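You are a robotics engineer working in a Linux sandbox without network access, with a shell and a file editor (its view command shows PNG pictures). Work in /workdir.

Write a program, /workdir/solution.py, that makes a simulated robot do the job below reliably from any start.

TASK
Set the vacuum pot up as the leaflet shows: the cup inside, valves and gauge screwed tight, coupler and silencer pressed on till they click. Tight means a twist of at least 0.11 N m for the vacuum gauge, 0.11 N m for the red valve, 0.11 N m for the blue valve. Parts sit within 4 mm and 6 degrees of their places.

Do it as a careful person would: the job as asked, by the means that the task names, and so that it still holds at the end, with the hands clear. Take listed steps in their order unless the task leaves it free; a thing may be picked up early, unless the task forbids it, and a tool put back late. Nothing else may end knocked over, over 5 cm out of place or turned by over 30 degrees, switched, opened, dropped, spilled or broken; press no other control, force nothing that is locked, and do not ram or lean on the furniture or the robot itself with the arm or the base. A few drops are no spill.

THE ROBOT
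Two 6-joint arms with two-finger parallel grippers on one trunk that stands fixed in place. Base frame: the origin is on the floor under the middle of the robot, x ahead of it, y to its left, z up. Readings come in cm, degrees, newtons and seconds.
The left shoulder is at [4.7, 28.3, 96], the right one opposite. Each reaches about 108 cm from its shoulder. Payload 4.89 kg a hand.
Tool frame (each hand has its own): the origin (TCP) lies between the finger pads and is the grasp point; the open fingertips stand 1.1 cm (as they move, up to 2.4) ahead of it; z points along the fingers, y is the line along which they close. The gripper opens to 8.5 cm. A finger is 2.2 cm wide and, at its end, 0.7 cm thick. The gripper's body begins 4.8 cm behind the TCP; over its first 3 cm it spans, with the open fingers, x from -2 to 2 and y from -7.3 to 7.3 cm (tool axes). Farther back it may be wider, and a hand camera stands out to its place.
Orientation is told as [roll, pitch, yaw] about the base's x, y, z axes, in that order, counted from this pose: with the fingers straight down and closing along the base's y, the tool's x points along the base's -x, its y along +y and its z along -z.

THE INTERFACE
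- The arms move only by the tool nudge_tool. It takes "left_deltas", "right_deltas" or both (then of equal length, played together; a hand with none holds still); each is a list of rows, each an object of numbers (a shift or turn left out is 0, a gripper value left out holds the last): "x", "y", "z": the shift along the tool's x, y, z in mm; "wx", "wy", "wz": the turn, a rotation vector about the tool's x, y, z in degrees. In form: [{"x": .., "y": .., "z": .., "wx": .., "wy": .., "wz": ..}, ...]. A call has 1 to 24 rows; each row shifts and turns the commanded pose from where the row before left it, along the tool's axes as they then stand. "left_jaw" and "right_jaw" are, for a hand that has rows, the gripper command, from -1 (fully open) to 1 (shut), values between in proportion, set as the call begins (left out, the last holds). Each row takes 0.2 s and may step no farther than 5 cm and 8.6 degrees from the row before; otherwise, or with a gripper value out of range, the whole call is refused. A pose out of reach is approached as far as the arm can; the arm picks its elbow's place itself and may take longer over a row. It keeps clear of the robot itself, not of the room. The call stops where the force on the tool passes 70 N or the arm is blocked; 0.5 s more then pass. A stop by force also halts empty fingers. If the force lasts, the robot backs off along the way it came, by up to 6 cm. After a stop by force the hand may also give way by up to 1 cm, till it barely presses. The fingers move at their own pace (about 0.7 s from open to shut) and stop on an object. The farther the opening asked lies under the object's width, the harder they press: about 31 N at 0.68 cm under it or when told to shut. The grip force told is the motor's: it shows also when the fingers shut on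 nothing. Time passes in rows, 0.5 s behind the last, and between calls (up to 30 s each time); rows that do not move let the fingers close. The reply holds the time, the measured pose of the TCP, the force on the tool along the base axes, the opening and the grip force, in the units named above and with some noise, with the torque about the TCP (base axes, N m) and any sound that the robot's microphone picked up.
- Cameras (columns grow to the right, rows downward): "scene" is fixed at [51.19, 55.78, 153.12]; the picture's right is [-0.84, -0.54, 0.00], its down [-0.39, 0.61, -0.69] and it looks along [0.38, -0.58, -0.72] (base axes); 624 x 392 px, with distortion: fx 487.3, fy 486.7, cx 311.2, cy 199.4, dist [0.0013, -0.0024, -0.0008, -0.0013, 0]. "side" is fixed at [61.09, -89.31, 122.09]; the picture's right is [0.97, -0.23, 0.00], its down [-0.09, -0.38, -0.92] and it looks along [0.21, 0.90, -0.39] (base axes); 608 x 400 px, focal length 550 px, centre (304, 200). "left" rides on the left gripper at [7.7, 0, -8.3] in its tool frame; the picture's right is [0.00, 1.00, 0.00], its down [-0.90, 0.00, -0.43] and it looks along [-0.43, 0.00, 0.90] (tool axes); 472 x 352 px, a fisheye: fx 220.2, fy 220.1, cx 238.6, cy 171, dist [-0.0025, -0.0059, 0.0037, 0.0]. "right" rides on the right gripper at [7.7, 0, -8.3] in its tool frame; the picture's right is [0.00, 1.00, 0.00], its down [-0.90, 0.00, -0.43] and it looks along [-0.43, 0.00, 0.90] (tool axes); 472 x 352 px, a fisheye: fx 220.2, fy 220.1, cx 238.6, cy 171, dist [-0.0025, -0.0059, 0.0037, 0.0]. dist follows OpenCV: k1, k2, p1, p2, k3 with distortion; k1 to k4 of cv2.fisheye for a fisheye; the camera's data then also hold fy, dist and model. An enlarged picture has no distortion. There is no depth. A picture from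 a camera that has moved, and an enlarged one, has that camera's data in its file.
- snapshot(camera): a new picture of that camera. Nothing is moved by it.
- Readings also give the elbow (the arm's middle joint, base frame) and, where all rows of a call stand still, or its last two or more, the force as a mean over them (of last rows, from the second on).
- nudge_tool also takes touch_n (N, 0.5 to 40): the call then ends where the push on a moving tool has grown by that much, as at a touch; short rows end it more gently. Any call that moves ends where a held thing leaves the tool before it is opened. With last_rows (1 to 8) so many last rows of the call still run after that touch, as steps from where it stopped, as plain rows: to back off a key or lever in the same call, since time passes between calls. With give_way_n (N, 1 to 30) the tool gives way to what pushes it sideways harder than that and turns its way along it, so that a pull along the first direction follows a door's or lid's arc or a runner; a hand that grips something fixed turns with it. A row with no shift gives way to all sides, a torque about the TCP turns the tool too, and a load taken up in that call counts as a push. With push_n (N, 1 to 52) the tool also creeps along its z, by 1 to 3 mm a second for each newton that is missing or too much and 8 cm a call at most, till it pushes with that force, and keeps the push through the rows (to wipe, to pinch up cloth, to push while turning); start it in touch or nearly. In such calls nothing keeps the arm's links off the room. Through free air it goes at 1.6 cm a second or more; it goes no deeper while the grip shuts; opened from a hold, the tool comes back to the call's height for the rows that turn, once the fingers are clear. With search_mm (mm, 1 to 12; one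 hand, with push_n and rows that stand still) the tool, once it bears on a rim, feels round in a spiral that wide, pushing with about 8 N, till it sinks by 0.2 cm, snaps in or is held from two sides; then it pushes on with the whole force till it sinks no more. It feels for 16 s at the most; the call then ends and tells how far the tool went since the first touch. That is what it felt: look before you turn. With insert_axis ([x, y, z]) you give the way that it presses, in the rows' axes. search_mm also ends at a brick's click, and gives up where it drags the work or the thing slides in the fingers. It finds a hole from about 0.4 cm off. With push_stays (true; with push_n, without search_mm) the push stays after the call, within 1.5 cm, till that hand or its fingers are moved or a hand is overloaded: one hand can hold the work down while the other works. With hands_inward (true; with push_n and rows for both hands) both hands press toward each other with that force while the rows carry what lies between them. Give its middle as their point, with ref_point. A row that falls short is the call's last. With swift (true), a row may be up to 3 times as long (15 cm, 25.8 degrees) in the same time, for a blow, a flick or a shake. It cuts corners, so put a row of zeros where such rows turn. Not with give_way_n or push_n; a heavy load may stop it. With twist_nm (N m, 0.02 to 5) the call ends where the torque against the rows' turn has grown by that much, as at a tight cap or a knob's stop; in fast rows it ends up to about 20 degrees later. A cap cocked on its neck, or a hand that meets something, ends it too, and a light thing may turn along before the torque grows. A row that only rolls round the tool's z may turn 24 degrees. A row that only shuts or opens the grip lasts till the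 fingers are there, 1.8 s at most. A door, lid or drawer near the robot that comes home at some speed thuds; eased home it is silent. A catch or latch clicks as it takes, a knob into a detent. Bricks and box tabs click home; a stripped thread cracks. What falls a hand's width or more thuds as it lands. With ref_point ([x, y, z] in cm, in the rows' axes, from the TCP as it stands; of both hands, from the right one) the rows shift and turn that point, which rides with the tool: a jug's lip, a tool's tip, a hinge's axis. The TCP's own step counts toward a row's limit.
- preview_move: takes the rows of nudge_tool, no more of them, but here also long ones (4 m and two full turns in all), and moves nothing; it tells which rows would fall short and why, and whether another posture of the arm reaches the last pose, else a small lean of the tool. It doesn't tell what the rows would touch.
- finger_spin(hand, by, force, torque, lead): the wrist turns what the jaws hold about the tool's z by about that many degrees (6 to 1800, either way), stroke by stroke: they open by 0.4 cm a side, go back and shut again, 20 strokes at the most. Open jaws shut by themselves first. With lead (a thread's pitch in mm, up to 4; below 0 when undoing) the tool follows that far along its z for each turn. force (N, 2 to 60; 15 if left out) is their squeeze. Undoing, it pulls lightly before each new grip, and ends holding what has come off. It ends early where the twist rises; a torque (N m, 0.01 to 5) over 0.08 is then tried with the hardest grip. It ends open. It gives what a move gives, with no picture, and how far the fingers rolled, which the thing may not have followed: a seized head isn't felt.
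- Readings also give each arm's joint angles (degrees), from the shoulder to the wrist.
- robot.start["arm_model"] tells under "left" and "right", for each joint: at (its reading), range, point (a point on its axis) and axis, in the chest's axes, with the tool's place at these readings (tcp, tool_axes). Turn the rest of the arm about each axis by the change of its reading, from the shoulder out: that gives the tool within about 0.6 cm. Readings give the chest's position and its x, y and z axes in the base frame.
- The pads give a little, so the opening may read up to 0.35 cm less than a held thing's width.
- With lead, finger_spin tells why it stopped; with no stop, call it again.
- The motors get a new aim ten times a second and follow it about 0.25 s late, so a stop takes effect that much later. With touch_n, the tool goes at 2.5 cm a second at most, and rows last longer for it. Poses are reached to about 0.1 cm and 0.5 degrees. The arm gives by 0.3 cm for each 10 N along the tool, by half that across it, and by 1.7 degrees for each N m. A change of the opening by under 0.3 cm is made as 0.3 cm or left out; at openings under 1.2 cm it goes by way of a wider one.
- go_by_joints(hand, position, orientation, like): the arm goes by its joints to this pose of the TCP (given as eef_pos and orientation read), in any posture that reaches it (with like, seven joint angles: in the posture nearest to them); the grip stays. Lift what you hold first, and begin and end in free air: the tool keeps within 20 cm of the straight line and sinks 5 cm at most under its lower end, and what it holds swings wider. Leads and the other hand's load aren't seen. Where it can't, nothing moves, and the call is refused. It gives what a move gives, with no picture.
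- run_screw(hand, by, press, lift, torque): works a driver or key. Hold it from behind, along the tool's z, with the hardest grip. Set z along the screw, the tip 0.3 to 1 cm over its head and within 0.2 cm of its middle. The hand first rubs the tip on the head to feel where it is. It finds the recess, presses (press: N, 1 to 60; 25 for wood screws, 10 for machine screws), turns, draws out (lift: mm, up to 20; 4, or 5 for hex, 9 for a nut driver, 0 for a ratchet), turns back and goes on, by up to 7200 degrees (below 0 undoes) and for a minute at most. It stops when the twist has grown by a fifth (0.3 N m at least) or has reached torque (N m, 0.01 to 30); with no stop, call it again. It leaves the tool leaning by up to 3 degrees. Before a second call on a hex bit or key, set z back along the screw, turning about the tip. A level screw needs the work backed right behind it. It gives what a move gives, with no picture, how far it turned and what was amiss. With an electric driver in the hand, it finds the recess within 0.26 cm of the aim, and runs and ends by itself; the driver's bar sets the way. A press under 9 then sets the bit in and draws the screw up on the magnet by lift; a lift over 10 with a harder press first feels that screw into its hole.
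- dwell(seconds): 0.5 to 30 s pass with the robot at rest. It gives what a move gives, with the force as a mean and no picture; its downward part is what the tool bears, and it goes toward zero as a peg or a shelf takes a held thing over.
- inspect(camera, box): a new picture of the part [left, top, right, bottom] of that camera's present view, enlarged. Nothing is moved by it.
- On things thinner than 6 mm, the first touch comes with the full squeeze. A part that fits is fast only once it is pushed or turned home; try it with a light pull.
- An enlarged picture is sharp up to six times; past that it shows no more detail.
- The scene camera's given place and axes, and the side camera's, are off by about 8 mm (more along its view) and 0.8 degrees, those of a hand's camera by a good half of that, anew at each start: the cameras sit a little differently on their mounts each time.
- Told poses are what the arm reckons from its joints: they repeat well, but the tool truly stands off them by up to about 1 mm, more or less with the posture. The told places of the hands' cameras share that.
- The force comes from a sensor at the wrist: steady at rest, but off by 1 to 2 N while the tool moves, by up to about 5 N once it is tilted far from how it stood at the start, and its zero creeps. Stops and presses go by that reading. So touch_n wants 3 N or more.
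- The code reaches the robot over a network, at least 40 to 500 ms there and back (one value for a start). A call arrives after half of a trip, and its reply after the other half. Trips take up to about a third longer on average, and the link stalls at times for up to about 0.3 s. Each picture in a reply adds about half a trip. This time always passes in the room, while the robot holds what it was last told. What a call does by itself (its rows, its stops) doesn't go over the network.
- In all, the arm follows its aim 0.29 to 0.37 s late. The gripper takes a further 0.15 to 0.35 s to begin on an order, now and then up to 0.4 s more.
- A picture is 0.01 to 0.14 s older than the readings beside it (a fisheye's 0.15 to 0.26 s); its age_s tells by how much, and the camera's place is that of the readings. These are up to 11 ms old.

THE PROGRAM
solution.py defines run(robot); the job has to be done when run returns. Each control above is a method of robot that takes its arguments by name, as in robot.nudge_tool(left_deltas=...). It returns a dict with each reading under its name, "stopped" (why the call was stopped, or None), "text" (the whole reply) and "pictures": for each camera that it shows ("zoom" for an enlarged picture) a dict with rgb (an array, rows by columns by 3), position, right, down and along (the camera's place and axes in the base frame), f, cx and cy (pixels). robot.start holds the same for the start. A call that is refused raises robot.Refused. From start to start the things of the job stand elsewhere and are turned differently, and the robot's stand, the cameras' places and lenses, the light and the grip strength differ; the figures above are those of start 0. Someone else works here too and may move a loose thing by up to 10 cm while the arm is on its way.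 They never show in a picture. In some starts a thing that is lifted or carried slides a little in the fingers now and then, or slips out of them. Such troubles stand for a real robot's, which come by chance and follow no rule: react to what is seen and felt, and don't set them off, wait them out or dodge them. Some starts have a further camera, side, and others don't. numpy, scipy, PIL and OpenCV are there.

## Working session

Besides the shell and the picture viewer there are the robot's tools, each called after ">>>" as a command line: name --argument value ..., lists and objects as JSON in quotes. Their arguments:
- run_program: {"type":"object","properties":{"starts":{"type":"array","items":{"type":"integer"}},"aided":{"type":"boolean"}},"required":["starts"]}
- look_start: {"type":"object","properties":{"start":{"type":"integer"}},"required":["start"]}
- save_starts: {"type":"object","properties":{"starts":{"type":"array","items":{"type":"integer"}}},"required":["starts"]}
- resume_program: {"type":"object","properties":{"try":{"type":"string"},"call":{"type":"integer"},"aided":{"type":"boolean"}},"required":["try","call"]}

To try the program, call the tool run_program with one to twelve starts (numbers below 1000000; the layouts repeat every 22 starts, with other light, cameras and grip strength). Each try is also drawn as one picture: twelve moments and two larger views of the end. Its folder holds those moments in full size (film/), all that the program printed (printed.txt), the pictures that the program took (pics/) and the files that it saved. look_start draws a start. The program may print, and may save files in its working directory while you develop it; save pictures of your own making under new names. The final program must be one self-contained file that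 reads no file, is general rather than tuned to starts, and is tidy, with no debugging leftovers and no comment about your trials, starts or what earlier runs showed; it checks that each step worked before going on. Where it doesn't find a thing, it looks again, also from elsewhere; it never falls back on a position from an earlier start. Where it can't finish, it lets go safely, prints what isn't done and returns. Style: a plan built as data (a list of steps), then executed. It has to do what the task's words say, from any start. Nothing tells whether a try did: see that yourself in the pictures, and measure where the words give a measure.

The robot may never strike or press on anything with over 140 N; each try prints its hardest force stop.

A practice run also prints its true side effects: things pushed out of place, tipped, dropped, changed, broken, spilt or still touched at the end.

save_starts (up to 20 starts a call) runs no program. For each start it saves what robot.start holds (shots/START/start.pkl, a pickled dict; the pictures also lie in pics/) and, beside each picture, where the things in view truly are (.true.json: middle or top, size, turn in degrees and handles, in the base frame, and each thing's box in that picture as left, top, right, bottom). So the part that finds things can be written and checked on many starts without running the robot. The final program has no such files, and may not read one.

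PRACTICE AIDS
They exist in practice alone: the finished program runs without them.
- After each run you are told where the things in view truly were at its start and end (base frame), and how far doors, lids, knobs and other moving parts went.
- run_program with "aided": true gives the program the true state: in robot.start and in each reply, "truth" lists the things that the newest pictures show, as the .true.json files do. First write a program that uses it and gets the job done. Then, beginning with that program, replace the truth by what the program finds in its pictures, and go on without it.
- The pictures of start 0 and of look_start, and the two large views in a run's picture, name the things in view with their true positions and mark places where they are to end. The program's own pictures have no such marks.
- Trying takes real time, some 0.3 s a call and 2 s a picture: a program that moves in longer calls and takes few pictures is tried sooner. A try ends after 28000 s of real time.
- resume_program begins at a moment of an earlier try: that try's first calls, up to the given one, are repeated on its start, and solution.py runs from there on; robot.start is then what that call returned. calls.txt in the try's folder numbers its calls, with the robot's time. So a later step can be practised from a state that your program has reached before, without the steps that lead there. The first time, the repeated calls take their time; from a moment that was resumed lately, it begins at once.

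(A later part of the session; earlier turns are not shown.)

```bash
cd /workdir; cat src/c_view.py src/d_shape.py
```

```text
# ---------------------------------------------------------------- pictures

INDEPENDENT_EDGES = 30


class View:
    """An enlarged picture from a hand camera, with that camera's corrected place."""

    def __init__(self, picture, tool, opening, mount, cast):
        self.rgb = picture["rgb"].astype(np.float32)
        self.size = np.array(self.rgb.shape[1::-1])
        self.tool, self.opening = tool, opening
        self.fingers = (fingers(round(opening, 1)), tool @ FINGER_FRAME)
        self.told = Pose(picture["position"], axes(picture["along"], picture["right"]))
        self.f, self.centre = picture["f"], np.array([picture["cx"], picture["cy"]])
        self.blurred = {}
        self.remount(mount)
        red, green, blue = np.moveaxis(self.soft(1.0) + 6, -1, 0)
        self.tints = np.log(np.dstack([red / green, blue / green, (red + green + blue) / 255])) - np.float32(cast)

    def remount(self, mount):
        """mount: the camera's shift (cm) and turn (degrees) on the hand, in tool axes."""
        self.camera = Pose(self.told.p + self.tool.R @ mount[:3],
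                           turn(self.tool.R @ mount[3:]) @ self.told.R)

    def project(self, points):
        q = self.camera.local(points)
        return q[..., :2] / np.maximum(q[..., 2:], 0.5) * self.f + self.centre

    def pixels(self, length, at):
        """How many pixels a length makes at a place."""
        return length * self.f / np.linalg.norm(at - self.camera.p, axis=-1)

    def shows(self, pixels, border=3):
        return ((pixels > border) & (pixels < self.size - 1 - border)).all(-1)

    def soft(self, sigma):
        if sigma not in self.blurred:
            self.blurred[sigma] = cv2.GaussianBlur(self.rgb, (0, 0), sigma)
        return self.blurred[sigma]

    def normals(self, points, tangents):
        """Pixels of points on edges, and the directions across these edges in the picture."""
        pixels = self.project(points)
        along = unit(self.project(points + 0.01 * tangents) - pixels)
        return pixels, along[..., ::-1] * [1, -1]

    def find_edges(self, pixels, normals, reach):
        """The best edge within reach of each pixel, along its normal, and its contrast."""
        steps = np.arange(-reach - 1, reach + 1.01, 0.5)
        profile = sample(self.soft(1.0), pixels[:, None] + normals[:, None] * steps[:, None])
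        slope = np.linalg.norm(profile[:, 2:] - profile[:, :-2], axis=2)
        steps = steps[1:-1]
        peak = (slope[:, 1:-1] >= slope[:, :-2]) & (slope[:, 1:-1] >= slope[:, 2:])
        worth = np.sqrt(slope[:, 1:-1]) * peak * (1 - 0.6 * (steps[1:-1] / reach) ** 2)
        k, i = worth.argmax(1) + 1, np.arange(len(pixels))
        a, b, c = slope[i, k - 1], slope[i, k], slope[i, k + 1]
        fine = np.clip(0.5 * (a - c) / np.minimum(a - 2 * b + c, -1e-6), -1, 1)
        return pixels + normals * (steps[k] + 0.5 * fine)[:, None], b * peak[i, k - 1]

    def edge_score(self, pixels, normals, scale):
        """How well each of a batch of outlines lies on edges: 0 to 1."""
        image = self.soft(scale)
        step = sample(image, pixels + scale * normals) - sample(image, pixels - scale * normals)
        contrast = np.sqrt((step * step).sum(-1))
        return (contrast / (contrast + 14) * self.shows(pixels)).mean(-1)


def sample(image, pixels):
    pixels = np.clip(pixels, -9, 9999).astype(np.float32)
    return cv2.remap(image, pixels, None, cv2.INTER_LINEAR, borderMode=cv2.BORDER_REPLICATE)


def camera_of(tool):
    return tool @ CAMERA


def enlarge(arm, point, radius):
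    """An enlarged picture of a ball of that radius round the point."""
    lens = arm.link.robot.start["pictures"][arm.side]
    height, width = lens["rgb"].shape[:2]
    q = camera_of(arm.pose).local(point)
    middle = unit(q[:2]) * math.radians(between(q, UP)) * lens["f"] + [lens["cx"], lens["cy"]]
    half = max(lens["f"] * math.atan(radius / np.linalg.norm(q)), 25)
    middle = np.clip(middle, half, np.array([width, height]) - half)
    box = [int(round(n)) for n in (*(middle - half), *(middle + half))]
    picture = arm.link.call("inspect", camera=arm.side, box=box)["pictures"]["zoom"]
    return View(picture, arm.pose, arm.opening, arm.mount, arm.cast)


def search(score, start, spread, rounds=8, batch=240):
    """Cross-entropy search for the best value of a score that takes a batch of guesses."""
    random = np.random.default_rng(1)
    best, mean, cover = np.array(start, float), np.array(start, float), np.diag(np.square(spread, dtype=float))
    for _ in range(rounds):
        guesses = np.vstack([best, random.multivariate_normal(mean, cover, batch, check_valid="ignore")])
        scores = score(guesses)
        elite = guesses[np.argsort(-scores)[:batch // 10]]
        best, mean = elite[0], elite.mean(0)
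        cover = 0.75 * np.atleast_2d(np.cov(elite.T)) + 0.25 * cover
    return best, scores.max()


def polish(outline, start, reaches, prior, tolerance=0.0):
    """Fits outline(x), a list of (view, points, tangents), to the edges in the views.

    prior(x) gives further misses, which are to stay small too. Returns x and the share of the
    outline that then lies on an edge, within the tolerance (cm)."""
    x = np.array(start, float)
    for reach in reaches:
        found = []
        for view, points, tangents in outline(x):
            pixels, normals = view.normals(points, tangents)
            edges, contrast = view.find_edges(pixels, normals, reach)
            shown = view.shows(pixels)
            found.append((edges, normals, np.clip((contrast - 3) / 6, 0, 1) * shown, shown))

        def misses(x):
            return np.concatenate([((edges - view.project(points)) * normals).sum(1)
                                   for (view, points, _), (edges, normals, _, _) in zip(outline(x), found)])

        clear, shown = (np.concatenate([f[i] for f in found]) for i in (2, 3))
        now, own = misses(x), prior(x)
        steps = 1e-3 * np.eye(len(x))
        slopes = np.column_stack([np.r_[misses(x + step) - now, prior(x + step) - own] for step in steps]) / 1e-3
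        change = np.zeros(len(x))
        for _ in range(8):
            left = now + slopes[:len(now)] @ change
            trust = clear * math.sqrt(INDEPENDENT_EDGES / len(now)) / np.hypot(1, left / max(0.6, reach / 4))
            weights = np.r_[trust, np.ones(len(own))]
            change = np.linalg.lstsq(slopes * weights[:, None], -np.r_[now, own] * weights, rcond=None)[0]
        x = x + change
    close = np.concatenate([np.maximum(1.5, view.pixels(tolerance, points)) for view, points, _ in outline(x)])
    return x, ((np.abs(misses(x)) < close) & (clear > 0.2)).sum() / max(shown.sum(), 0.5 * len(shown))


def line(a, b, count):
    a, b = np.array(a, float), np.array(b, float)
    t = (np.arange(count)[:, None] + 0.5) / count
    return a + t * (b - a), np.tile(unit(b - a), (count, 1))


def joined(pieces):
    return tuple(np.concatenate(column) for column in zip(*pieces))


def pad_outline(opening, signs):
    """The edges of the finger pads that the hand's own camera sees, in the tool frame."""
    y, tip = opening / 2, tip_depth(opening)
    front, rear = tip - 0.5, tip - PAD_LENGTH
    points, tangents = joined([
        line([-1.1, y, front], [-1.1, y, rear + 0.3], 24),
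        line([-0.65, y, tip], [0.65, y, tip], 14),
        line([1.09, y + 0.152, front], [1.09, y + 0.152, rear + 0.3], 24),
        line([1.09, y + 0.657, front], [1.09, y + 0.657, rear + 0.7], 24),
        line([1.09, y + 0.25, rear], [1.09, y + 0.55, rear], 8)])
    return joined([(points * [1, s, 1], tangents * [1, s, 1]) for s in signs])


def mount_from_fingers(shots):
    """The camera's true seat on the hand, from (view, finger signs) pairs that show the pads."""
    outlines = []
    for view, signs in shots:
        view.remount(np.zeros(6))
        points, tangents = pad_outline(view.opening, signs)
        outlines.append((view, view.tool(points), tangents @ view.tool.R.T))

    def score(shifts, scale):
        total = 0
        for view, points, tangents in outlines:
            pixels = view.project(points - (shifts @ view.tool.R.T)[:, None])
            total += view.edge_score(pixels, view.normals(points, tangents)[1], scale)
        return total

    def outline(mount):
        for view, _, _ in outlines:
            view.remount(mount)
        return outlines

    seeds = [search(lambda s: score(s, 5.0), CAMERA.axis * depth, [0.45] * 3, 6, 400)[0]
             for depth in (-1.0, 0.0, 1.0)]
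    shifts = [search(lambda s: score(s, 2.0), seed, [0.12] * 3, 5) for seed in seeds]
    shift = max(shifts, key=lambda found: found[1])[0]
    return polish(outline, np.r_[shift, 0, 0, 0], (6, 4, 3, 2, 2), lambda mount: 0.2 * mount)


def colour_cast(view):
    """How the colours of a view that shows the table differ from the usual ones."""
    tints, (tone, tolerance) = view.tints[::4, ::4].reshape(-1, 3), COLOURS["table"]
    middle = np.array(tone)
    for _ in range(3):
        middle = np.median(tints[np.argsort(-likeness(tints, middle, tolerance))[:len(tints) // 4]], 0)
    return middle - tone


def calibrate(arm):
    """Finds how the hand's camera sits; tells how much of the pads' outline was seen."""
    shots = []
    for opening, groups in ((2.0, [(-1, 1)]), (FULL_OPENING, [(-1,), (1,)])):
        arm.grip(opening)
        for signs in groups:
            middle = [0, np.mean(signs) * (opening / 2 + 0.3), tip_depth(opening) - 1.9]
            shots.append((enlarge(arm, arm.pose(middle), 2.7), signs))
    arm.mount, share = mount_from_fingers(shots)
    return share



# ---------------------------------------------------------------- shapes (cm; z is a thing's axis)

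# Colour: middle and half-width of log(red / green), log(blue / green) and log(brightness / table's).
COLOURS = {
    "table": ((-0.17, -0.17, -0.20), (0.15, 0.16, 1.10)),
    "wood": ((0.33, -0.38, -0.05), (0.18, 0.20, 0.90)),
    "steel": ((0.05, -0.06, 0.10), (0.12, 0.12, 1.30)),
    "white": ((0.04, -0.04, 0.60), (0.14, 0.14, 0.60)),
    "black": ((0.02, -0.03, -1.05), (0.16, 0.19, 0.72)),
    "brass": ((0.28, -1.10, -0.30), (0.20, 0.42, 1.20)),
    "bronze": ((0.42, -0.68, -0.38), (0.16, 0.22, 0.80)),
    "red": ((1.12, -0.14, -0.20), (0.45, 0.20, 1.00)),
    "rubber": ((0.81, -0.43, -0.15), (0.30, 0.22, 0.90)),
    "pink": ((0.64, 0.16, 0.35), (0.28, 0.18, 0.70)),
    "blue": ((-0.40, 0.59, -0.20), (0.35, 0.36, 1.10)),
}
GAP_CAP = 3.0


def circle(count):
    angles = 2 * np.pi * (np.arange(count) + 0.5) / count
    return np.column_stack([np.cos(angles), np.sin(angles), np.zeros(count)])


def scatter(count):
    """Points spread evenly over the unit square, as two columns."""
    k = np.arange(count)[:, None]
    return (k + 0.5) / count, k * 0.618034 % 1


def polygon_gap(corners, points):
    """Signed distance of points from a polygon."""
    sides = np.roll(corners, -1, 0) - corners
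    x, y = points[:, :1] - corners[:, 0], points[:, 1:2] - corners[:, 1]
    dx, dy = sides.T
    t = np.clip((x * dx + y * dy) / (dx * dx + dy * dy), 0, 1)
    crossed = ((y < 0) != (y < dy)) & ((x * dy < y * dx) == (dy > 0))
    return np.sqrt(((x - t * dx) ** 2 + (y - t * dy) ** 2).min(1)) * (1 - 2 * (crossed.sum(1) % 2))


class Turned:
    """A solid of revolution. profile: its corners (radius, height, colour of the face that follows),
    outwards along the bottom and then upwards; rims: the corners that show as edges."""

    def __init__(self, profile, rims=(), hub=(0, 0, 0)):
        self.corners = np.array([corner[:2] for corner in profile], float)
        self.colours = [corner[2] if corner[2:] else None for corner in profile]
        self.rims, self.hub = self.corners[list(rims)], np.array(hub, float)
        self.section = np.where(self.corners[:, :1] == 0, self.corners - [9, 0], self.corners)
        self.hull = np.vstack([self.hub + r * circle(20) + z * UP for r, z in self.corners])

    def faces(self):
        for a, b, colour in zip(self.corners, np.roll(self.corners, -1, 0), self.colours):
            if a[0] + b[0] > 0:
                yield a, b - a, colour

    def gap(self, points):
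        q = points - self.hub
        return polygon_gap(self.section, np.column_stack([np.hypot(q[:, 0], q[:, 1]), q[:, 2]]))

    def skin(self, density):
        for (r, z), (dr, dz), colour in self.faces():
            area = math.pi * (2 * r + dr) * math.hypot(dr, dz)
            t, angle = scatter(math.ceil(area * density(colour)) + 5)
            out = np.hstack([np.cos(2 * np.pi * angle), np.sin(2 * np.pi * angle), 0 * t])
            yield self.hub + (r + t * dr) * out + (z + t * dz) * UP, unit(dz * out - dr * UP), colour

    def edges(self, eye):
        for r, z in self.rims:
            out = circle(int(np.clip(30 * r, 16, 90)))
            yield self.hub + r * out + z * UP, np.cross(UP, out)
        eye = eye - self.hub
        for (r, z), (dr, dz), colour in self.faces():
            if colour and dz > 0.5:
                cosine = (r + dr / dz * (eye[2] - z)) / max(math.hypot(*eye[:2]), 1e-6)
                for sign in (-1, 1) if abs(cosine) < 0.95 else ():
                    out = heading(bearing(eye) + sign * math.degrees(math.acos(cosine)))
                    foot = self.hub + r * out + z * UP
                    yield line(foot, foot + dr * out + dz * UP, int(dz / 0.16))


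class Prism:
    """A convex polygon (anticlockwise) drawn out from one height to another."""

    def __init__(self, corners, low, high, colour=None):
        self.corners, self.low, self.high, self.colour = np.array(corners, float), low, high, colour
        self.foot = np.column_stack([self.corners, np.full(len(corners), low)])
        self.rise = (high - low) * UP
        self.hull = np.vstack([self.foot, self.foot + self.rise])

    def sides(self):
        return zip(self.foot, np.roll(self.foot, -1, 0))

    def gap(self, points):
        across = polygon_gap(self.corners, points)
        along = np.maximum(self.low - points[:, 2], points[:, 2] - self.high)
        return np.where((across > 0) & (along > 0), np.hypot(across, along), np.maximum(across, along))

    def skin(self, density):
        middle = self.foot.mean(0)
        for a, b in self.sides():
            s, t = scatter(math.ceil(np.linalg.norm(np.cross(b - a, self.rise)) * density(self.colour)))
            yield a + s * (b - a) + t * self.rise, unit(np.cross(b - a, UP)) + 0 * s, self.colour
            s, t = scatter(math.ceil(np.cross(a - middle, b - middle)[2] / 2 * density(self.colour)))
            fan = middle + np.sqrt(s) * (a + t * (b - a) - middle)
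            yield fan, -UP + 0 * s, self.colour
            yield fan + self.rise, UP + 0 * s, self.colour

    def edges(self, eye=None, spacing=0.25):
        for a, b in self.sides():
            for start, end in ((a, b), (a + self.rise, b + self.rise), (a, a + self.rise)):
                yield line(start, end, int(np.clip(np.linalg.norm(end - start) / spacing, 2, 30)))


def block(x, y, z, colour=None):
    return Prism([(x[0], y[0]), (x[1], y[0]), (x[1], y[1]), (x[0], y[1])], *z, colour)


def rod(radius, low, high, hub=(0, 0, 0)):
    return Turned([(0, low), (radius, low), (radius, high), (0, high)], hub=hub)


class Shape:
    """A thing's solid, with spots on its skin to compare with pictures.

    keyed: whether a turn about its axis shows. stress: colours that count for more."""

    def __init__(self, pieces, keyed=False, stress=None):
        self.pieces, self.keyed = pieces, keyed
        self.boxes = [(piece.hull.min(0) - GAP_CAP, piece.hull.max(0) + GAP_CAP) for piece in pieces]
        self.hull = np.vstack([piece.hull for piece in pieces])
        self.height = self.hull[:, 2].max()
        self.middle = UP * self.height / 2
        self.radius = np.linalg.norm(self.hull - self.middle, axis=1).max()
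        if stress is not None:
            self.spots, self.normals, self.tones, self.tolerances = self.dotted(stress)

    def dotted(self, stress, count=320):
        def faces(scale):
            return [face for piece in self.pieces
                    for face in piece.skin(lambda colour: scale * stress.get(colour, 1)) if face[2]]

        scale = 20 * count / sum(len(spots) for spots, _, _ in faces(20))
        return joined([(spots, normals, *(np.tile(c, (len(spots), 1)) for c in COLOURS[colour]))
                       for spots, normals, colour in faces(scale)])

    def gap(self, points):
        gaps = np.full(len(points), GAP_CAP)
        for piece, (low, high) in zip(self.pieces, self.boxes):
            near = ((points > low) & (points < high)).all(1)
            if near.any():
                gaps[near] = np.minimum(gaps[near], piece.gap(points[near]))
        return gaps

    def edges(self, eye):
        return joined([edge for piece in self.pieces for edge in piece.edges(eye)])


def gap(points, solids):
    """How far points are from the nearest of the (shape, pose) pairs, up to GAP_CAP."""
    listed = points.reshape(-1, 3)
    gaps = np.full(len(listed), GAP_CAP)
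    for shape, pose in solids:
        near = ((listed - pose(shape.middle)) ** 2).sum(1) < (shape.radius + GAP_CAP) ** 2
        if near.any():
            gaps[near] = np.minimum(gaps[near], shape.gap(pose.local(listed[near])))
    return gaps.reshape(points.shape[:-1])


def in_sight(points, eye, solids):
    """Which of the points the eye sees past the solids."""
    way, left = unit(eye - points), np.linalg.norm(eye - points, axis=1) - 1
    seen, gone = np.ones(len(points), bool), np.full(len(points), 0.12)
    for _ in range(32):
        live = np.flatnonzero(seen & (gone < left))
        gaps = gap(points[live] + way[live] * gone[live, None], solids)
        seen[live] = gaps > -0.04
        gone[live] += np.maximum(gaps + 0.07, 0.14)
    return seen


def valve_shape(colour):
    hexagon = [1.08 * heading(60 * k)[:2] for k in range(6)]
    return Shape([
        Prism(hexagon, 0, 1.1, "steel"), Prism(hexagon, 3.3, 4.3, "steel"),
        Turned([(0, 1.1), (0.9, 1.1, "steel"), (1.08, 1.72), (1.12, 1.72, colour), (1.12, 2.62),
                (1.08, 2.62, "steel"), (0.9, 3.3), (0, 3.3)], rims=(3, 4)),
        Turned([(0, 4.3), (0.4, 4.3, "brass"), (0.4, 5.25), (0.3, 5.4, "brass"), (0, 5.4)], rims=(3,)),
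        block((1.14, 1.6), (-0.48, 0.48), (0.9, 3.78), colour)],
        keyed=True, stress={colour: 2.5, "brass": 6})


def stud_shape(name, washer):
    return Turned([(0, 1.2), (1.65, 1.2), (1.65, 1.3, washer), (1.02, 1.3), (1.0, 1.7, "brass"), (0.5, 1.7, "brass"),
                   (0.5, 2.5), (0.4, 2.65, "brass"), (0, 2.65)], rims=(2, 7), hub=STUDS[name])


STUDS = {"gauge": 4.5 * heading(90), "blue valve": 4.5 * heading(210), "red valve": 4.5 * heading(330)}
SHAPES = {
    "pot": Shape([Turned([(0, 0), (7.4, 0), (7.4, 8.1), (8.06, 8.1), (8.06, 8.5, "steel"), (7.15, 8.5),
                          (7.15, 0.9), (3.24, 0.9), (3.24, 2.15, "steel"), (2.5, 2.15), (2.5, 0.9, "steel"),
                          (0, 0.9)], rims=(4, 5, 8))], stress={}),
    "gasket": Shape([Turned([(8.15, 0), (8.65, 0, "rubber"), (8.65, 1.8, "rubber"), (8.4, 1.8, "rubber"),
                             (8.15, 1.5), (8.15, 1.08, "rubber"), (7.0, 1.08), (7.0, 0.7), (8.15, 0.7)],
                            rims=(1, 2, 6, 7))], stress={}),
    "lid": Shape([Turned([(0, 0), (8.02, 0), (8.02, 1.2), (0, 1.2)], rims=(2,)),
                  Turned([(0, 1.2), (1.2, 1.2, "black"), (1.2, 3.3, "black"), (0.9, 3.6, "black"), (0, 3.6)]),
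                  stud_shape("gauge", "black"), stud_shape("blue valve", "blue"), stud_shape("red valve", "red")],
                 keyed=True, stress={"red": 4, "blue": 4, "brass": 2}),
    "cup": Shape([Turned([(0, 0), (2.3, 0), (2.86, 6), (2.66, 6), (2.5, 4.3, "pink"), (0, 4.3)],
                         rims=(1, 2, 3, 4))], stress={}),
    "gauge": Shape([Turned([(0, 0), (0.45, 0, "brass"), (0.92, 0, "brass"), (0.92, 1.2), (0.68, 1.2, "brass"),
                            (0.68, 3.2, "black"), (2.15, 3.2, "black"), (2.48, 3.6, "black"), (2.48, 5.03),
                            (2.53, 5.03), (2.53, 5.45), (2.23, 5.33, "white"), (0, 5.33)],
                           rims=(2, 7, 9, 10, 11))], stress={"white": 2, "brass": 2}),
    "red valve": valve_shape("red"),
    "blue valve": valve_shape("blue"),
    "silencer": Shape([Turned([(0, 0), (0.45, 0, "brass"), (0.87, 0, "brass"), (0.87, 1.35), (0.82, 1.35, "bronze"),
                               (0.58, 3.3), (0.35, 3.5, "bronze"), (0, 3.5)], rims=(1, 2, 3, 6))],
                      stress={"brass": 1.5}),
    "coupler": Shape([Turned([(0, 0), (0.45, 0, "steel"), (0.95, 0), (1.02, 0.25, "steel"), (1.02, 1.65),
                              (0.95, 1.65, "steel"), (0.95, 2.3, "steel"), (0.42, 2.75), (0.42, 2.95, "steel"),
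                              (0.38, 4.5, "steel"), (0, 4.5)], rims=(1, 2, 3, 4, 6, 8, 9))], stress={}),
    "board": Shape([block((-14.5, 14.5), (-2.5, 2.5), (0, 0.9), "wood")]
                   + [rod(radius, 0.9, 1.9, (x, 0, 0)) for x, radius in
                      ((-8.5, 0.4), (-2.0, 0.4), (3.45, 0.4), (8.4, 0.3), (12.9, 0.3))], keyed=True, stress={}),
}

# The fingers' frame: its x is the tool's y, its y the tool's z.
FINGER_FRAME = Pose(np.zeros(3), np.column_stack([Y, UP, X]))
HAND_BODY = Shape([block((-2.1, 2.1), (-4.2, 4.2), (-11.4, -4.8)), rod(3.9, -20, -9.5), rod(6.0, -30, -18.5),
                   block((-5.5, -3.0), (-1.9, 1.9), (-13.1, -9.5)), block((3.0, 10.3), (-2.0, 2.0), (-12.4, -7.8))])


@lru_cache
def fingers(opening):
    y, tip = opening / 2, tip_depth(opening)
    outlines = [([(y, tip), (y, tip - PAD_LENGTH), (y + 0.66, tip - PAD_LENGTH), (y + 0.66, tip)], PAD_HALF),
                ([(y + 0.6, tip - 0.7), (y + 0.2, tip - 4.6), (y + 1.9, tip - 4.6), (y + 1.45, tip - 0.9)], PAD_HALF),
                ([(y + 0.3, tip - 3.9), (0.8, -5.0), (0.8, -9.0), (6.8, -9.0), (6.8, -6.6),
                  (y + 3.4, tip - 4.3), (y + 1.7, tip - 3.2)], 1.95)]
    return Shape([Prism((np.array(corners) * [sign, 1])[::sign], -half, half)
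                  for corners, half in outlines for sign in (1, -1)])
```

```bash
cd /workdir; cat src/e_fit.py src/f_find.py
```

```text
# ---------------------------------------------------------------- fitting a shape to pictures

@dataclass
class Sighting:
    pose: Pose
    colour: float = 0.0
    outline: float = 0.0

    @property
    def worth(self):
        return self.colour + self.outline


def likeness(tints, tones, tolerances):
    return 1 / (1 + (((tints - tones) / tolerances) ** 2).sum(-1) ** 2)


def colour_match(shape, turns, places, views, usable, every=1):
    """For a batch of poses: how well the skin's colours, and not its surroundings', match the views.

    usable(view, pixels, every) tells which of the spots may be looked at."""
    spots, normals, tones, tolerances = (a[::every].astype(np.float32) for a in (
        shape.spots, shape.normals, shape.tones, shape.tolerances))
    middles, turns = places + turns @ shape.middle, np.swapaxes(turns, 1, 2).astype(np.float32)
    inside, around, seen, beside, whole = np.zeros((5, len(places)))
    for view in views:
        k = np.flatnonzero(view.shows(view.project(middles), -view.pixels(shape.radius / 2, middles)[:, None]))
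        if not len(k):
            continue
        points, outwards = spots @ turns[k] + places[k, None].astype(np.float32), normals @ turns[k]
        facing = (outwards @ unit(view.camera.p - middles[k])[..., None].astype(np.float32))[..., 0]
        pixels = view.project(points)
        shown = view.shows(pixels) * usable(view, pixels, every)
        front, limb = np.maximum(facing, 0), shown * (np.abs(facing) < 0.3)
        halo = view.project(points + 0.35 * outwards)
        inside[k] += (front * shown * likeness(sample(view.tints, pixels), tones, tolerances)).sum(1)
        around[k] += (limb * likeness(sample(view.tints, halo), tones, tolerances)).sum(1)
        seen[k] += (front * shown).sum(1)
        beside[k] += limb.sum(1)
        whole[k] = np.maximum(whole[k], front.sum(1))
    return inside / np.maximum(seen, 0.3 * whole + 1e-6) - 0.5 * around / (beside + 3)


FINE = ((0.7, 0.06),)


class Fit:
    """Fits a shape to views near a guess.

    spread: how far off the guess may be, along and about the axes of frame (cm, degrees).
    held: solids that are in the way in the last view only. hues: what colours count beside edges."""

    def __init__(self, shape, guess, views, others, spread, frame=np.eye(3), held=(), hues=1.0):
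        self.shape, self.guess, self.pose, self.views = shape, guess, guess, views
        self.spread, self.frame, self.hues = np.array(spread, float), frame, hues
        self.blocking = {view: others + [view.fingers] for view in views}
        self.blocking[views[-1]] += held

    def nudged(self, x):
        """Turns and places of the pose shifted by x[:3] and turned about its middle by x[3:]."""
        rotvec, axis = x[..., 3:] @ self.frame.T, self.pose.axis
        if not self.shape.keyed:
            rotvec = rotvec - (rotvec @ axis)[..., None] * axis
        turns = turn(rotvec) @ self.pose.R
        return turns, self.pose(self.shape.middle) + x[..., :3] @ self.frame.T - turns @ self.shape.middle

    def moved(self, x):
        return Pose(*self.nudged(x)[::-1])

    def strayed(self, turns, places):
        shift = places + turns @ self.shape.middle - self.guess(self.shape.middle)
        tip = np.degrees(np.cross(self.guess.axis, turns[..., 2]))
        return np.concatenate([shift @ self.frame, tip @ self.frame], -1) / self.spread

    def cues(self):
        """Which spots each view has in sight, and the edges that it shows."""
        shape, pose = self.shape, self.pose
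        lifted, spots, edges = pose(shape.spots + 0.05 * shape.normals), {}, []
        for view in self.views:
            eye, others = view.camera.p, self.blocking[view]
            averted = shape.normals @ pose.R.T @ unit(eye - pose.p) < 0.3
            spots[view] = in_sight(lifted, eye, others) & (averted | in_sight(lifted, eye, [(shape, pose)]))
            points, tangents = shape.edges(pose.local(eye))
            seen = view.shows(view.project(pose(points))) & in_sight(pose(points), eye, [(shape, pose)] + others)
            if seen.sum() > 10:
                edges.append((view, points[seen], tangents[seen]))
        return (lambda view, _, every: spots[view][::every]), edges

    def roughly(self, scale, blur):
        usable, edges = self.cues()

        def score(xs):
            turns, places = self.nudged(xs)
            total = self.hues and self.hues * colour_match(self.shape, turns, places, self.views, usable, 2)
            for view, points, tangents in edges:
                pixels = view.project(points @ np.swapaxes(turns, 1, 2) + places[:, None])
                across = view.normals(self.pose(points), tangents @ self.pose.R.T)[1]
                width = round(max(1.0, view.pixels(blur, self.pose.p)))
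                total += view.edge_score(pixels, across, width) / len(edges)
            return total - 0.004 * (self.strayed(turns, places) ** 2).sum(1)

        self.pose = self.moved(search(score, np.zeros(6), self.spread * scale, 7, 160)[0])

    def denied(self, worth):
        """Whether enough of the thing would be in sight, and yet is not seen with that worth."""
        edges = self.cues()[1]
        whole = len(self.shape.edges(self.pose.local(self.views[0].camera.p))[0])
        return sum(len(points) for _, points, _ in edges) > 0.2 * whole and self.sighting(FINE).worth < worth

    def sighting(self, stages=((1.0, 0.12), (0.35, 0.05))):
        for scale, blur in stages:
            self.roughly(scale, blur)
        usable, edges = self.cues()
        if not edges:
            return Sighting(self.pose)

        def outline(x):
            there = self.moved(x)
            return [(view, there(points), tangents @ there.R.T) for view, points, tangents in edges]

        def prior(x):
            return np.r_[self.strayed(*self.nudged(x)), 0.3 * x / self.spread]

        x, share = polish(outline, np.zeros(6), (5, 4, 3), prior, 0.06)
        pose = self.moved(x)
        return Sighting(pose, colour_match(self.shape, pose.R[None], pose.p[None], self.views, usable)[0], share)


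# ---------------------------------------------------------------- finding things on the table

UPRIGHT = (0, 0)
VALVES = ("red valve", "blue valve")
VALVE_RESTS = ((90, 71), (90, -71), (90, 180), UPRIGHT)


@dataclass(frozen=True)
class Looks:
    """rests: the (tilt, spin) in which a thing comes to rest. anchor: a height on its axis with the
    colours seen there. sure, clear: the worth from which a sighting is believed, and not bettered."""
    rests: tuple
    anchor: tuple = ()
    sure: float = 1.0
    clear: float = 1.35
    headings: range = range(0, 360, 15)


LOOKS = {
    "pot": Looks((UPRIGHT,), sure=1.5, clear=1.6),
    "gasket": Looks((UPRIGHT,)),
    "lid": Looks((UPRIGHT,), (3.0, "black"), sure=0.95, headings=range(0, 360, 8)),
    "board": Looks((UPRIGHT,), (0.9, "wood"), sure=1.2, clear=1.6, headings=range(-140, -39, 4)),
    "cup": Looks((UPRIGHT,), sure=1.2, clear=1.5),
    "gauge": Looks((UPRIGHT, (68, 0), (90, 0), (180, 0)), (4.6, "white", "black")),
    "red valve": Looks(VALVE_RESTS, (2.2, "red"), sure=0.8, clear=1.25),
    "blue valve": Looks(VALVE_RESTS, (2.2, "blue"), sure=0.8, clear=1.25),
    "silencer": Looks(((98, 0), UPRIGHT), (1.4, "brass", "bronze"), clear=1.45),
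    "coupler": Looks(((90, 0), UPRIGHT), (1.3, "steel"), sure=0.9, clear=1.6),
}
RESTING = (0.5, 0.5, 0.08, 0.7, 0.7, 8)
ANYHOW = (0.45, 0.45, 0.45, 12, 12, 10)
STEADY = (0.2, 0.2, 0.12, 2, 2, 3)
IN_HAND = np.array([0.4, 0.04, 0.4, 1, 3, 1])


def attitude(rest, bearing_):
    return turn(UP * bearing_) @ turn(Y * rest[0]) @ turn(UP * rest[1])


def rested(shape, turns, anchor, over):
    """Places for the turned shape with its anchor above the points over, and its lowest point at their height."""
    places = over - turns @ anchor
    places[..., 2] = over[..., 2] - (turns[..., 2, :] @ shape.hull.T).min(-1)
    return places


def covered(view, solids, above):
    """The part of a view that shows the fingers or those pieces of the solids that rise above a height."""
    mask = np.zeros(view.size[::-1], np.uint8)
    for shape, pose in solids + [view.fingers]:
        for piece in shape.pieces:
            corners = pose(piece.hull)
            if corners[:, 2].max() > above:
                pixels = np.clip(view.project(corners), -9999, 9999).astype(np.int32)
                cv2.fillConvexPoly(mask, cv2.convexHull(pixels), 1)
    return cv2.dilate(mask, np.ones((5, 5), np.uint8))


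def uncovered(views, solids, above):
    masks = {view: covered(view, solids, above) for view in views}
    return lambda view, pixels, every=1: sample(masks[view], pixels) == 0


class Table:
    """The table top on a grid: where it is, where it is bare, and where other things stand on it."""
    CELL, CORNER, FARTHEST, CLUTTER_HEIGHT = 0.5, np.array([35.0, -70.0]), 105.0, 15.0

    def __init__(self, height, views, solids):
        self.height = height
        cells = np.moveaxis(np.mgrid[:180, :280], 0, -1) * self.CELL + self.CORNER
        self.points = np.dstack([cells, np.full(cells.shape[:2], height)])
        usable = uncovered(views, solids, height)
        seen, known, green = np.zeros((3, *cells.shape[:2]), bool)
        hidden = []
        for view in views:
            pixels = view.project(self.points)
            shown = view.shows(pixels) & usable(view, pixels)
            bare = likeness(sample(view.tints, pixels), *COLOURS["table"]) > 0.4
            seen |= shown
            known |= view.shows(pixels) & ~shown
            green |= shown & bare
            hidden.append(shown & ~bare)
        self.green = self.solid(green, 3)
        top = np.zeros(green.shape, np.uint8)
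        if self.green.any():
            cv2.fillConvexPoly(top, cv2.convexHull(cv2.findNonZero(self.green.astype(np.uint8))), 1)
        past_edge = np.maximum.accumulate(self.green)
        clutter = self.solid(past_edge & ~self.green & seen, 9)
        self.to_edge, self.to_clutter, self.bare = map(self.depth, (top, ~clutter, self.green))
        self.out_of_bounds = (top == 0) | (cells[..., 0] > self.FARTHEST)
        for region in hidden:
            backdrop = self.solid(past_edge & (region | ~self.green & (seen | ~known)), 17)
            self.out_of_bounds |= backdrop | np.roll(backdrop, -8, 0)

    @staticmethod
    def solid(region, size):
        return cv2.morphologyEx(region.astype(np.uint8), cv2.MORPH_OPEN, np.ones((size, size), np.uint8)) > 0

    def depth(self, region):
        return cv2.distanceTransform(region.astype(np.uint8), cv2.DIST_L2, 5) * self.CELL

    def at(self, grid, points):
        cells = np.clip((points[..., :2] - self.CORNER) / self.CELL + 0.5, 0, np.array(grid.shape) - 1).astype(int)
        return grid[cells[..., 0], cells[..., 1]]

    def openness(self, points, radius):
        """The share of bare table on a ring round each point."""
        return self.at(self.green, points[:, None] + radius * circle(16)).mean(1)

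    def clutter_gap(self, points):
        return np.maximum(self.at(self.to_clutter, points) - 0.5, points[..., 2] - self.height - self.CLUTTER_HEIGHT)


def anchor_match(looks, points, views, usable):
    """How well the colours at these points suit the thing's anchor."""
    total, seen = np.zeros((2, len(points)))
    for view in views:
        pixels = view.project(points[:, None])
        shown, tints = (view.shows(pixels) & usable(view, pixels))[:, 0], sample(view.tints, pixels)[:, 0]
        total += shown * np.max([likeness(tints, *COLOURS[colour]) for colour in looks.anchor[1:]], 0)
        seen += shown
    return total / (seen + 0.2)


def outline_match(shape, turns, places, views):
    """For a batch of poses that are all tilted alike: how well their outline from above lies on edges."""
    eye = shape.middle + 40 * turns[0, 2]
    points, tangents = shape.edges(eye)
    seen = in_sight(points, eye, [(shape, Pose(np.zeros(3)))])
    turns = np.swapaxes(turns, 1, 2)
    points, tangents = points[seen] @ turns + places[:, None], tangents[seen] @ turns
    total, shown = np.zeros((2, len(places)))
    for view in views:
        pixels, across = view.normals(points, tangents)
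        total += view.edge_score(pixels, across, 6 if shape.radius > 5 else 3)
        shown += view.shows(pixels).mean(1)
    return total / np.maximum(shown, 0.6)


def proposals(name, views, others, grounds, odds):
    """The likeliest poses of a thing that rests on one of the points grounds, each with its odds."""
    shape, looks = SHAPES[name], LOOKS[name]
    usable = uncovered(views, others, grounds[:, 2].min() + 1.0)
    anchor = UP * (looks.anchor[0] if looks.anchor else 0)
    found = []
    for rest in looks.rests:
        turns = np.array([attitude(rest, h) for h in (looks.headings if shape.keyed or rest[0] % 180 else [0])])
        where = np.arange(len(grounds))
        if looks.anchor:
            hint = anchor_match(looks, rested(shape, turns[0], anchor, grounds) + turns[0] @ anchor, views, usable)
            where = np.argsort(-hint * (odds + 0.2))[:min(500, max(1, (hint > 0.25).sum()))]
        turns, where = np.repeat(turns, len(where), 0), np.tile(where, len(turns))
        places = rested(shape, turns, anchor, grounds[where])
        best = np.argsort(-colour_match(shape, turns, places, views, usable, every=4) - 0.4 * odds[where])[:500]
        turns, places = turns[best], places[best]
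        colours = colour_match(shape, turns, places, views, usable)
        scores = colours + 0.4 * odds[where[best]] + outline_match(shape, turns, places, views)
        found += [(scores[k], Pose(places[k], turns[k])) for k in np.flatnonzero(colours > 0.15)]
    chosen = []
    for _, pose in sorted(found, key=lambda pair: -pair[0]):
        if all(span(pose(shape.middle), other(shape.middle)) > 2.5
               or between(pose.axis, other.axis) > 60 for other in chosen):
            chosen.append(pose)
            yield pose


def best_views(views, shape, pose):
    """The views that show the most of a thing."""
    shown = {view: view.shows(view.project(pose(shape.spots))).mean() for view in views}
    ranked = sorted(views, key=lambda view: -shown[view] * view.pixels(1, pose.p))
    return [view for view in ranked if shown[view] > 0.3][:3 if shape.radius < 12 else 5]


@dataclass(frozen=True)
class Seat:
    """A part belongs on another at an offset. From hover cm above, it is lowered till it bears with touch
    newtons; over the last lead cm it is guided. It sinks further when it is driven home."""
    on: str
    offset: np.ndarray
    hover: float
    lead: float
    touch: float = 4.0
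    sink: float = 0.0


SEATS = {
    "cup": Seat("pot", 0.9 * UP, 9.0, 1.2, 3.0),
    "gasket": Seat("pot", 7.8 * UP, 2.5, 0.7),
    "lid": Seat("gasket", 1.1 * UP, 2.5, 0.7, 8.0),
    **{name: Seat("lid", stud + 2.0 * UP, 2.5, 0.65, sink=0.3) for name, stud in STUDS.items()},
    "silencer": Seat("blue valve", 4.3 * UP, 2.9, 1.1, sink=0.1),
    "coupler": Seat("red valve", 4.3 * UP, 2.9, 1.1, sink=0.1),
}
STACK = ("pot", "gasket", "lid")


class Scene:
    """What is known of the table and the things. mounted: the pot and what has been put on it."""

    def __init__(self, table):
        self.table, self.poses, self.mounted, self.home = table, {}, ["pot"], set()

    @property
    def top(self):
        return [name for name in STACK if name in self.mounted][-1]

    @property
    def loose(self):
        return [name for name in GRIPS if name in self.poses and name not in self.mounted]

    def solids(self, *without):
        return [(SHAPES[name], pose) for name, pose in self.poses.items() if name not in without]

    def put(self, name, pose):
        """Takes a thing's new pose, evened to its ground if it is close to that, and moves along what goes with it."""
        dropped = self.dropped(name, pose)
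        if abs(dropped.p[2] - pose.p[2]) < 0.3 or pose(SHAPES[name].hull)[:, 2].min() < self.table.height:
            pose = dropped
        if name in self.mounted and name in self.poses:
            old = self.poses[name]
            spin = turn(UP * wrap(bearing(pose.R[:, 0]) - bearing(old.R[:, 0])))
            motion = Pose(flat(pose.p), spin) @ Pose(-flat(old.p))
            for other in self.mounted:
                if name in STACK or other in SEATS and SEATS[other].on == name:
                    self.poses[other] = motion @ self.poses[other]
        self.poses[name] = pose

    def level(self, name):
        """The height at which a part belongs."""
        if name not in SEATS:
            return self.table.height
        seat = SEATS[name]
        return self.level(seat.on) + seat.offset[2] - seat.sink * (name in self.home)

    def seat(self, name):
        """Where a part belongs."""
        return flat(self.poses[SEATS[name].on](flat(SEATS[name].offset))) + UP * self.level(name)

    def seated(self, name, pose):
        off = pose.p - self.seat(name)
        return math.hypot(*off[:2]) < 0.4 and -0.4 < off[2] < 0.45 and between(pose.axis, UP) < 6

    def ground(self, name, points):
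        """The points, dropped to the level on which the thing would rest there."""
        if name in self.mounted:
            return flat(points) + UP * self.level(name)
        points = flat(points) + UP * self.table.height
        if name in STACK and "pot" in self.poses:
            top = self.poses[self.top].p
            points[np.linalg.norm(flat(points - top), axis=1) < 8, 2] = top[2] + SHAPES[self.top].height
        for support, rise in (("board", 0.9), ("lid", 1.2)):
            if support in self.poses and SHAPES[name].radius < 5:
                pose = self.poses[support]
                over = SHAPES[support].gap(pose.local(flat(points) + UP * (pose.p[2] + 0.4))) < 0.4
                points[over, 2] = pose.p[2] + rise
        return points

    def dropped(self, name, pose):
        """The pose, lowered straight down to its ground."""
        shape = SHAPES[name]
        return Pose(rested(shape, pose.R, shape.middle, self.ground(name, pose([shape.middle]))[0]), pose.R)

    def resting(self, name, pose, views):
        """The best fit among the poses near this one in which the thing is at rest."""
        shape = SHAPES[name]
        turns = [attitude(rest, bearing(pose.axis if rest[0] % 180 else pose.R[:, 0])) for rest in LOOKS[name].rests]
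        turns += [attitude(UPRIGHT, spin) for spin in range(0, 360, 10) if name in VALVES]
        turns = np.array([R for R in turns if between(R[:, 2], pose.axis) < 35])
        if not len(turns):
            return Sighting(pose)
        places = rested(shape, turns, shape.middle, self.ground(name, np.tile(pose(shape.middle), (len(turns), 1))))
        k = colour_match(shape, turns, places, views, lambda *_: True).argmax()
        return Fit(shape, Pose(places[k], turns[k]), views, self.solids(name), RESTING).sighting()

    def refit(self, name, pose, views, thorough=False):
        """The thing's pose near a guess: at rest, if that fits about as well as any other way."""
        resting = self.resting(name, pose, views)
        if resting.worth >= LOOKS[name].clear and not thorough:
            return resting
        loose = Fit(SHAPES[name], pose, views, self.solids(name), ANYHOW).sighting()
        return loose if loose.worth > resting.worth + (0.07 if len(views) > 1 else 0.3) else resting

    def guesses(self, name, views, within):
        """Likely poses of a thing: where it was last seen, then on the table, then on top of the pot."""
        shape, table, step = SHAPES[name], self.table, 2 if SHAPES[name].radius > 4 else 1
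        allowed = table.to_edge > 0 if shape.radius > 5 else ~table.out_of_bounds
        if name in self.poses:
            yield self.poses[name]
            allowed &= np.linalg.norm(flat(table.points - self.poses[name](shape.middle)), axis=2) < within
        grounds = self.ground(name, table.points[::step, ::step][allowed[::step, ::step]])
        odds = np.maximum(table.openness(grounds, min(shape.radius, 9) + 1.5), 0.5 * (grounds[:, 2] > table.height))
        others = self.solids(name, *(self.mounted if name in self.mounted else ()))
        high = grounds[:, 2] > table.height + 3
        for layer, count in ((~high & (odds > 0.15), 4), (high, 2)):
            if layer.any():
                yield from islice(proposals(name, views, others, grounds[layer], odds[layer]), count)

    def search(self, name, views, within=math.inf):
        """The best sighting of a thing. Of two that fit about as well, the one that takes up more room wins."""
        shape, found = SHAPES[name], [(-math.inf, Sighting(None))]
        for guess in self.guesses(name, views, within):
            shown = best_views(views, shape, guess)
            seen = self.refit(name, guess, shown, thorough=within < math.inf) if shown else Sighting(None)
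            if seen.outline > 0.5:
                footprint = cv2.contourArea(cv2.convexHull(np.float32(seen.pose(shape.hull)[:, :2])))
                found.append((seen.worth + 0.3 * math.log(footprint), seen))
            if seen.worth >= LOOKS[name].clear:
                break
        return max(found, key=lambda pair: pair[0])[1]

    def update(self, views):
        """Finds all that may have moved in a survey's views; a loose thing that isn't seen is forgotten."""
        self.table = Table(self.table.height, views, [])
        earlier = {name: self.poses.pop(name) for name in list(self.poses) if name not in self.mounted}
        for name in LOOKS:
            if name in self.mounted and name != self.top:
                continue
            if name in ("cup", "gauge"):
                self.table = Table(self.table.height, views, self.solids())
            if name in earlier:
                self.poses[name] = earlier[name]
            seen = self.search(name, views)
            if seen.worth >= LOOKS[name].sure:
                self.put(name, seen.pose)
            elif name not in self.mounted:
                self.poses.pop(name, None)
        self.table = Table(self.table.height, views, self.solids())
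```

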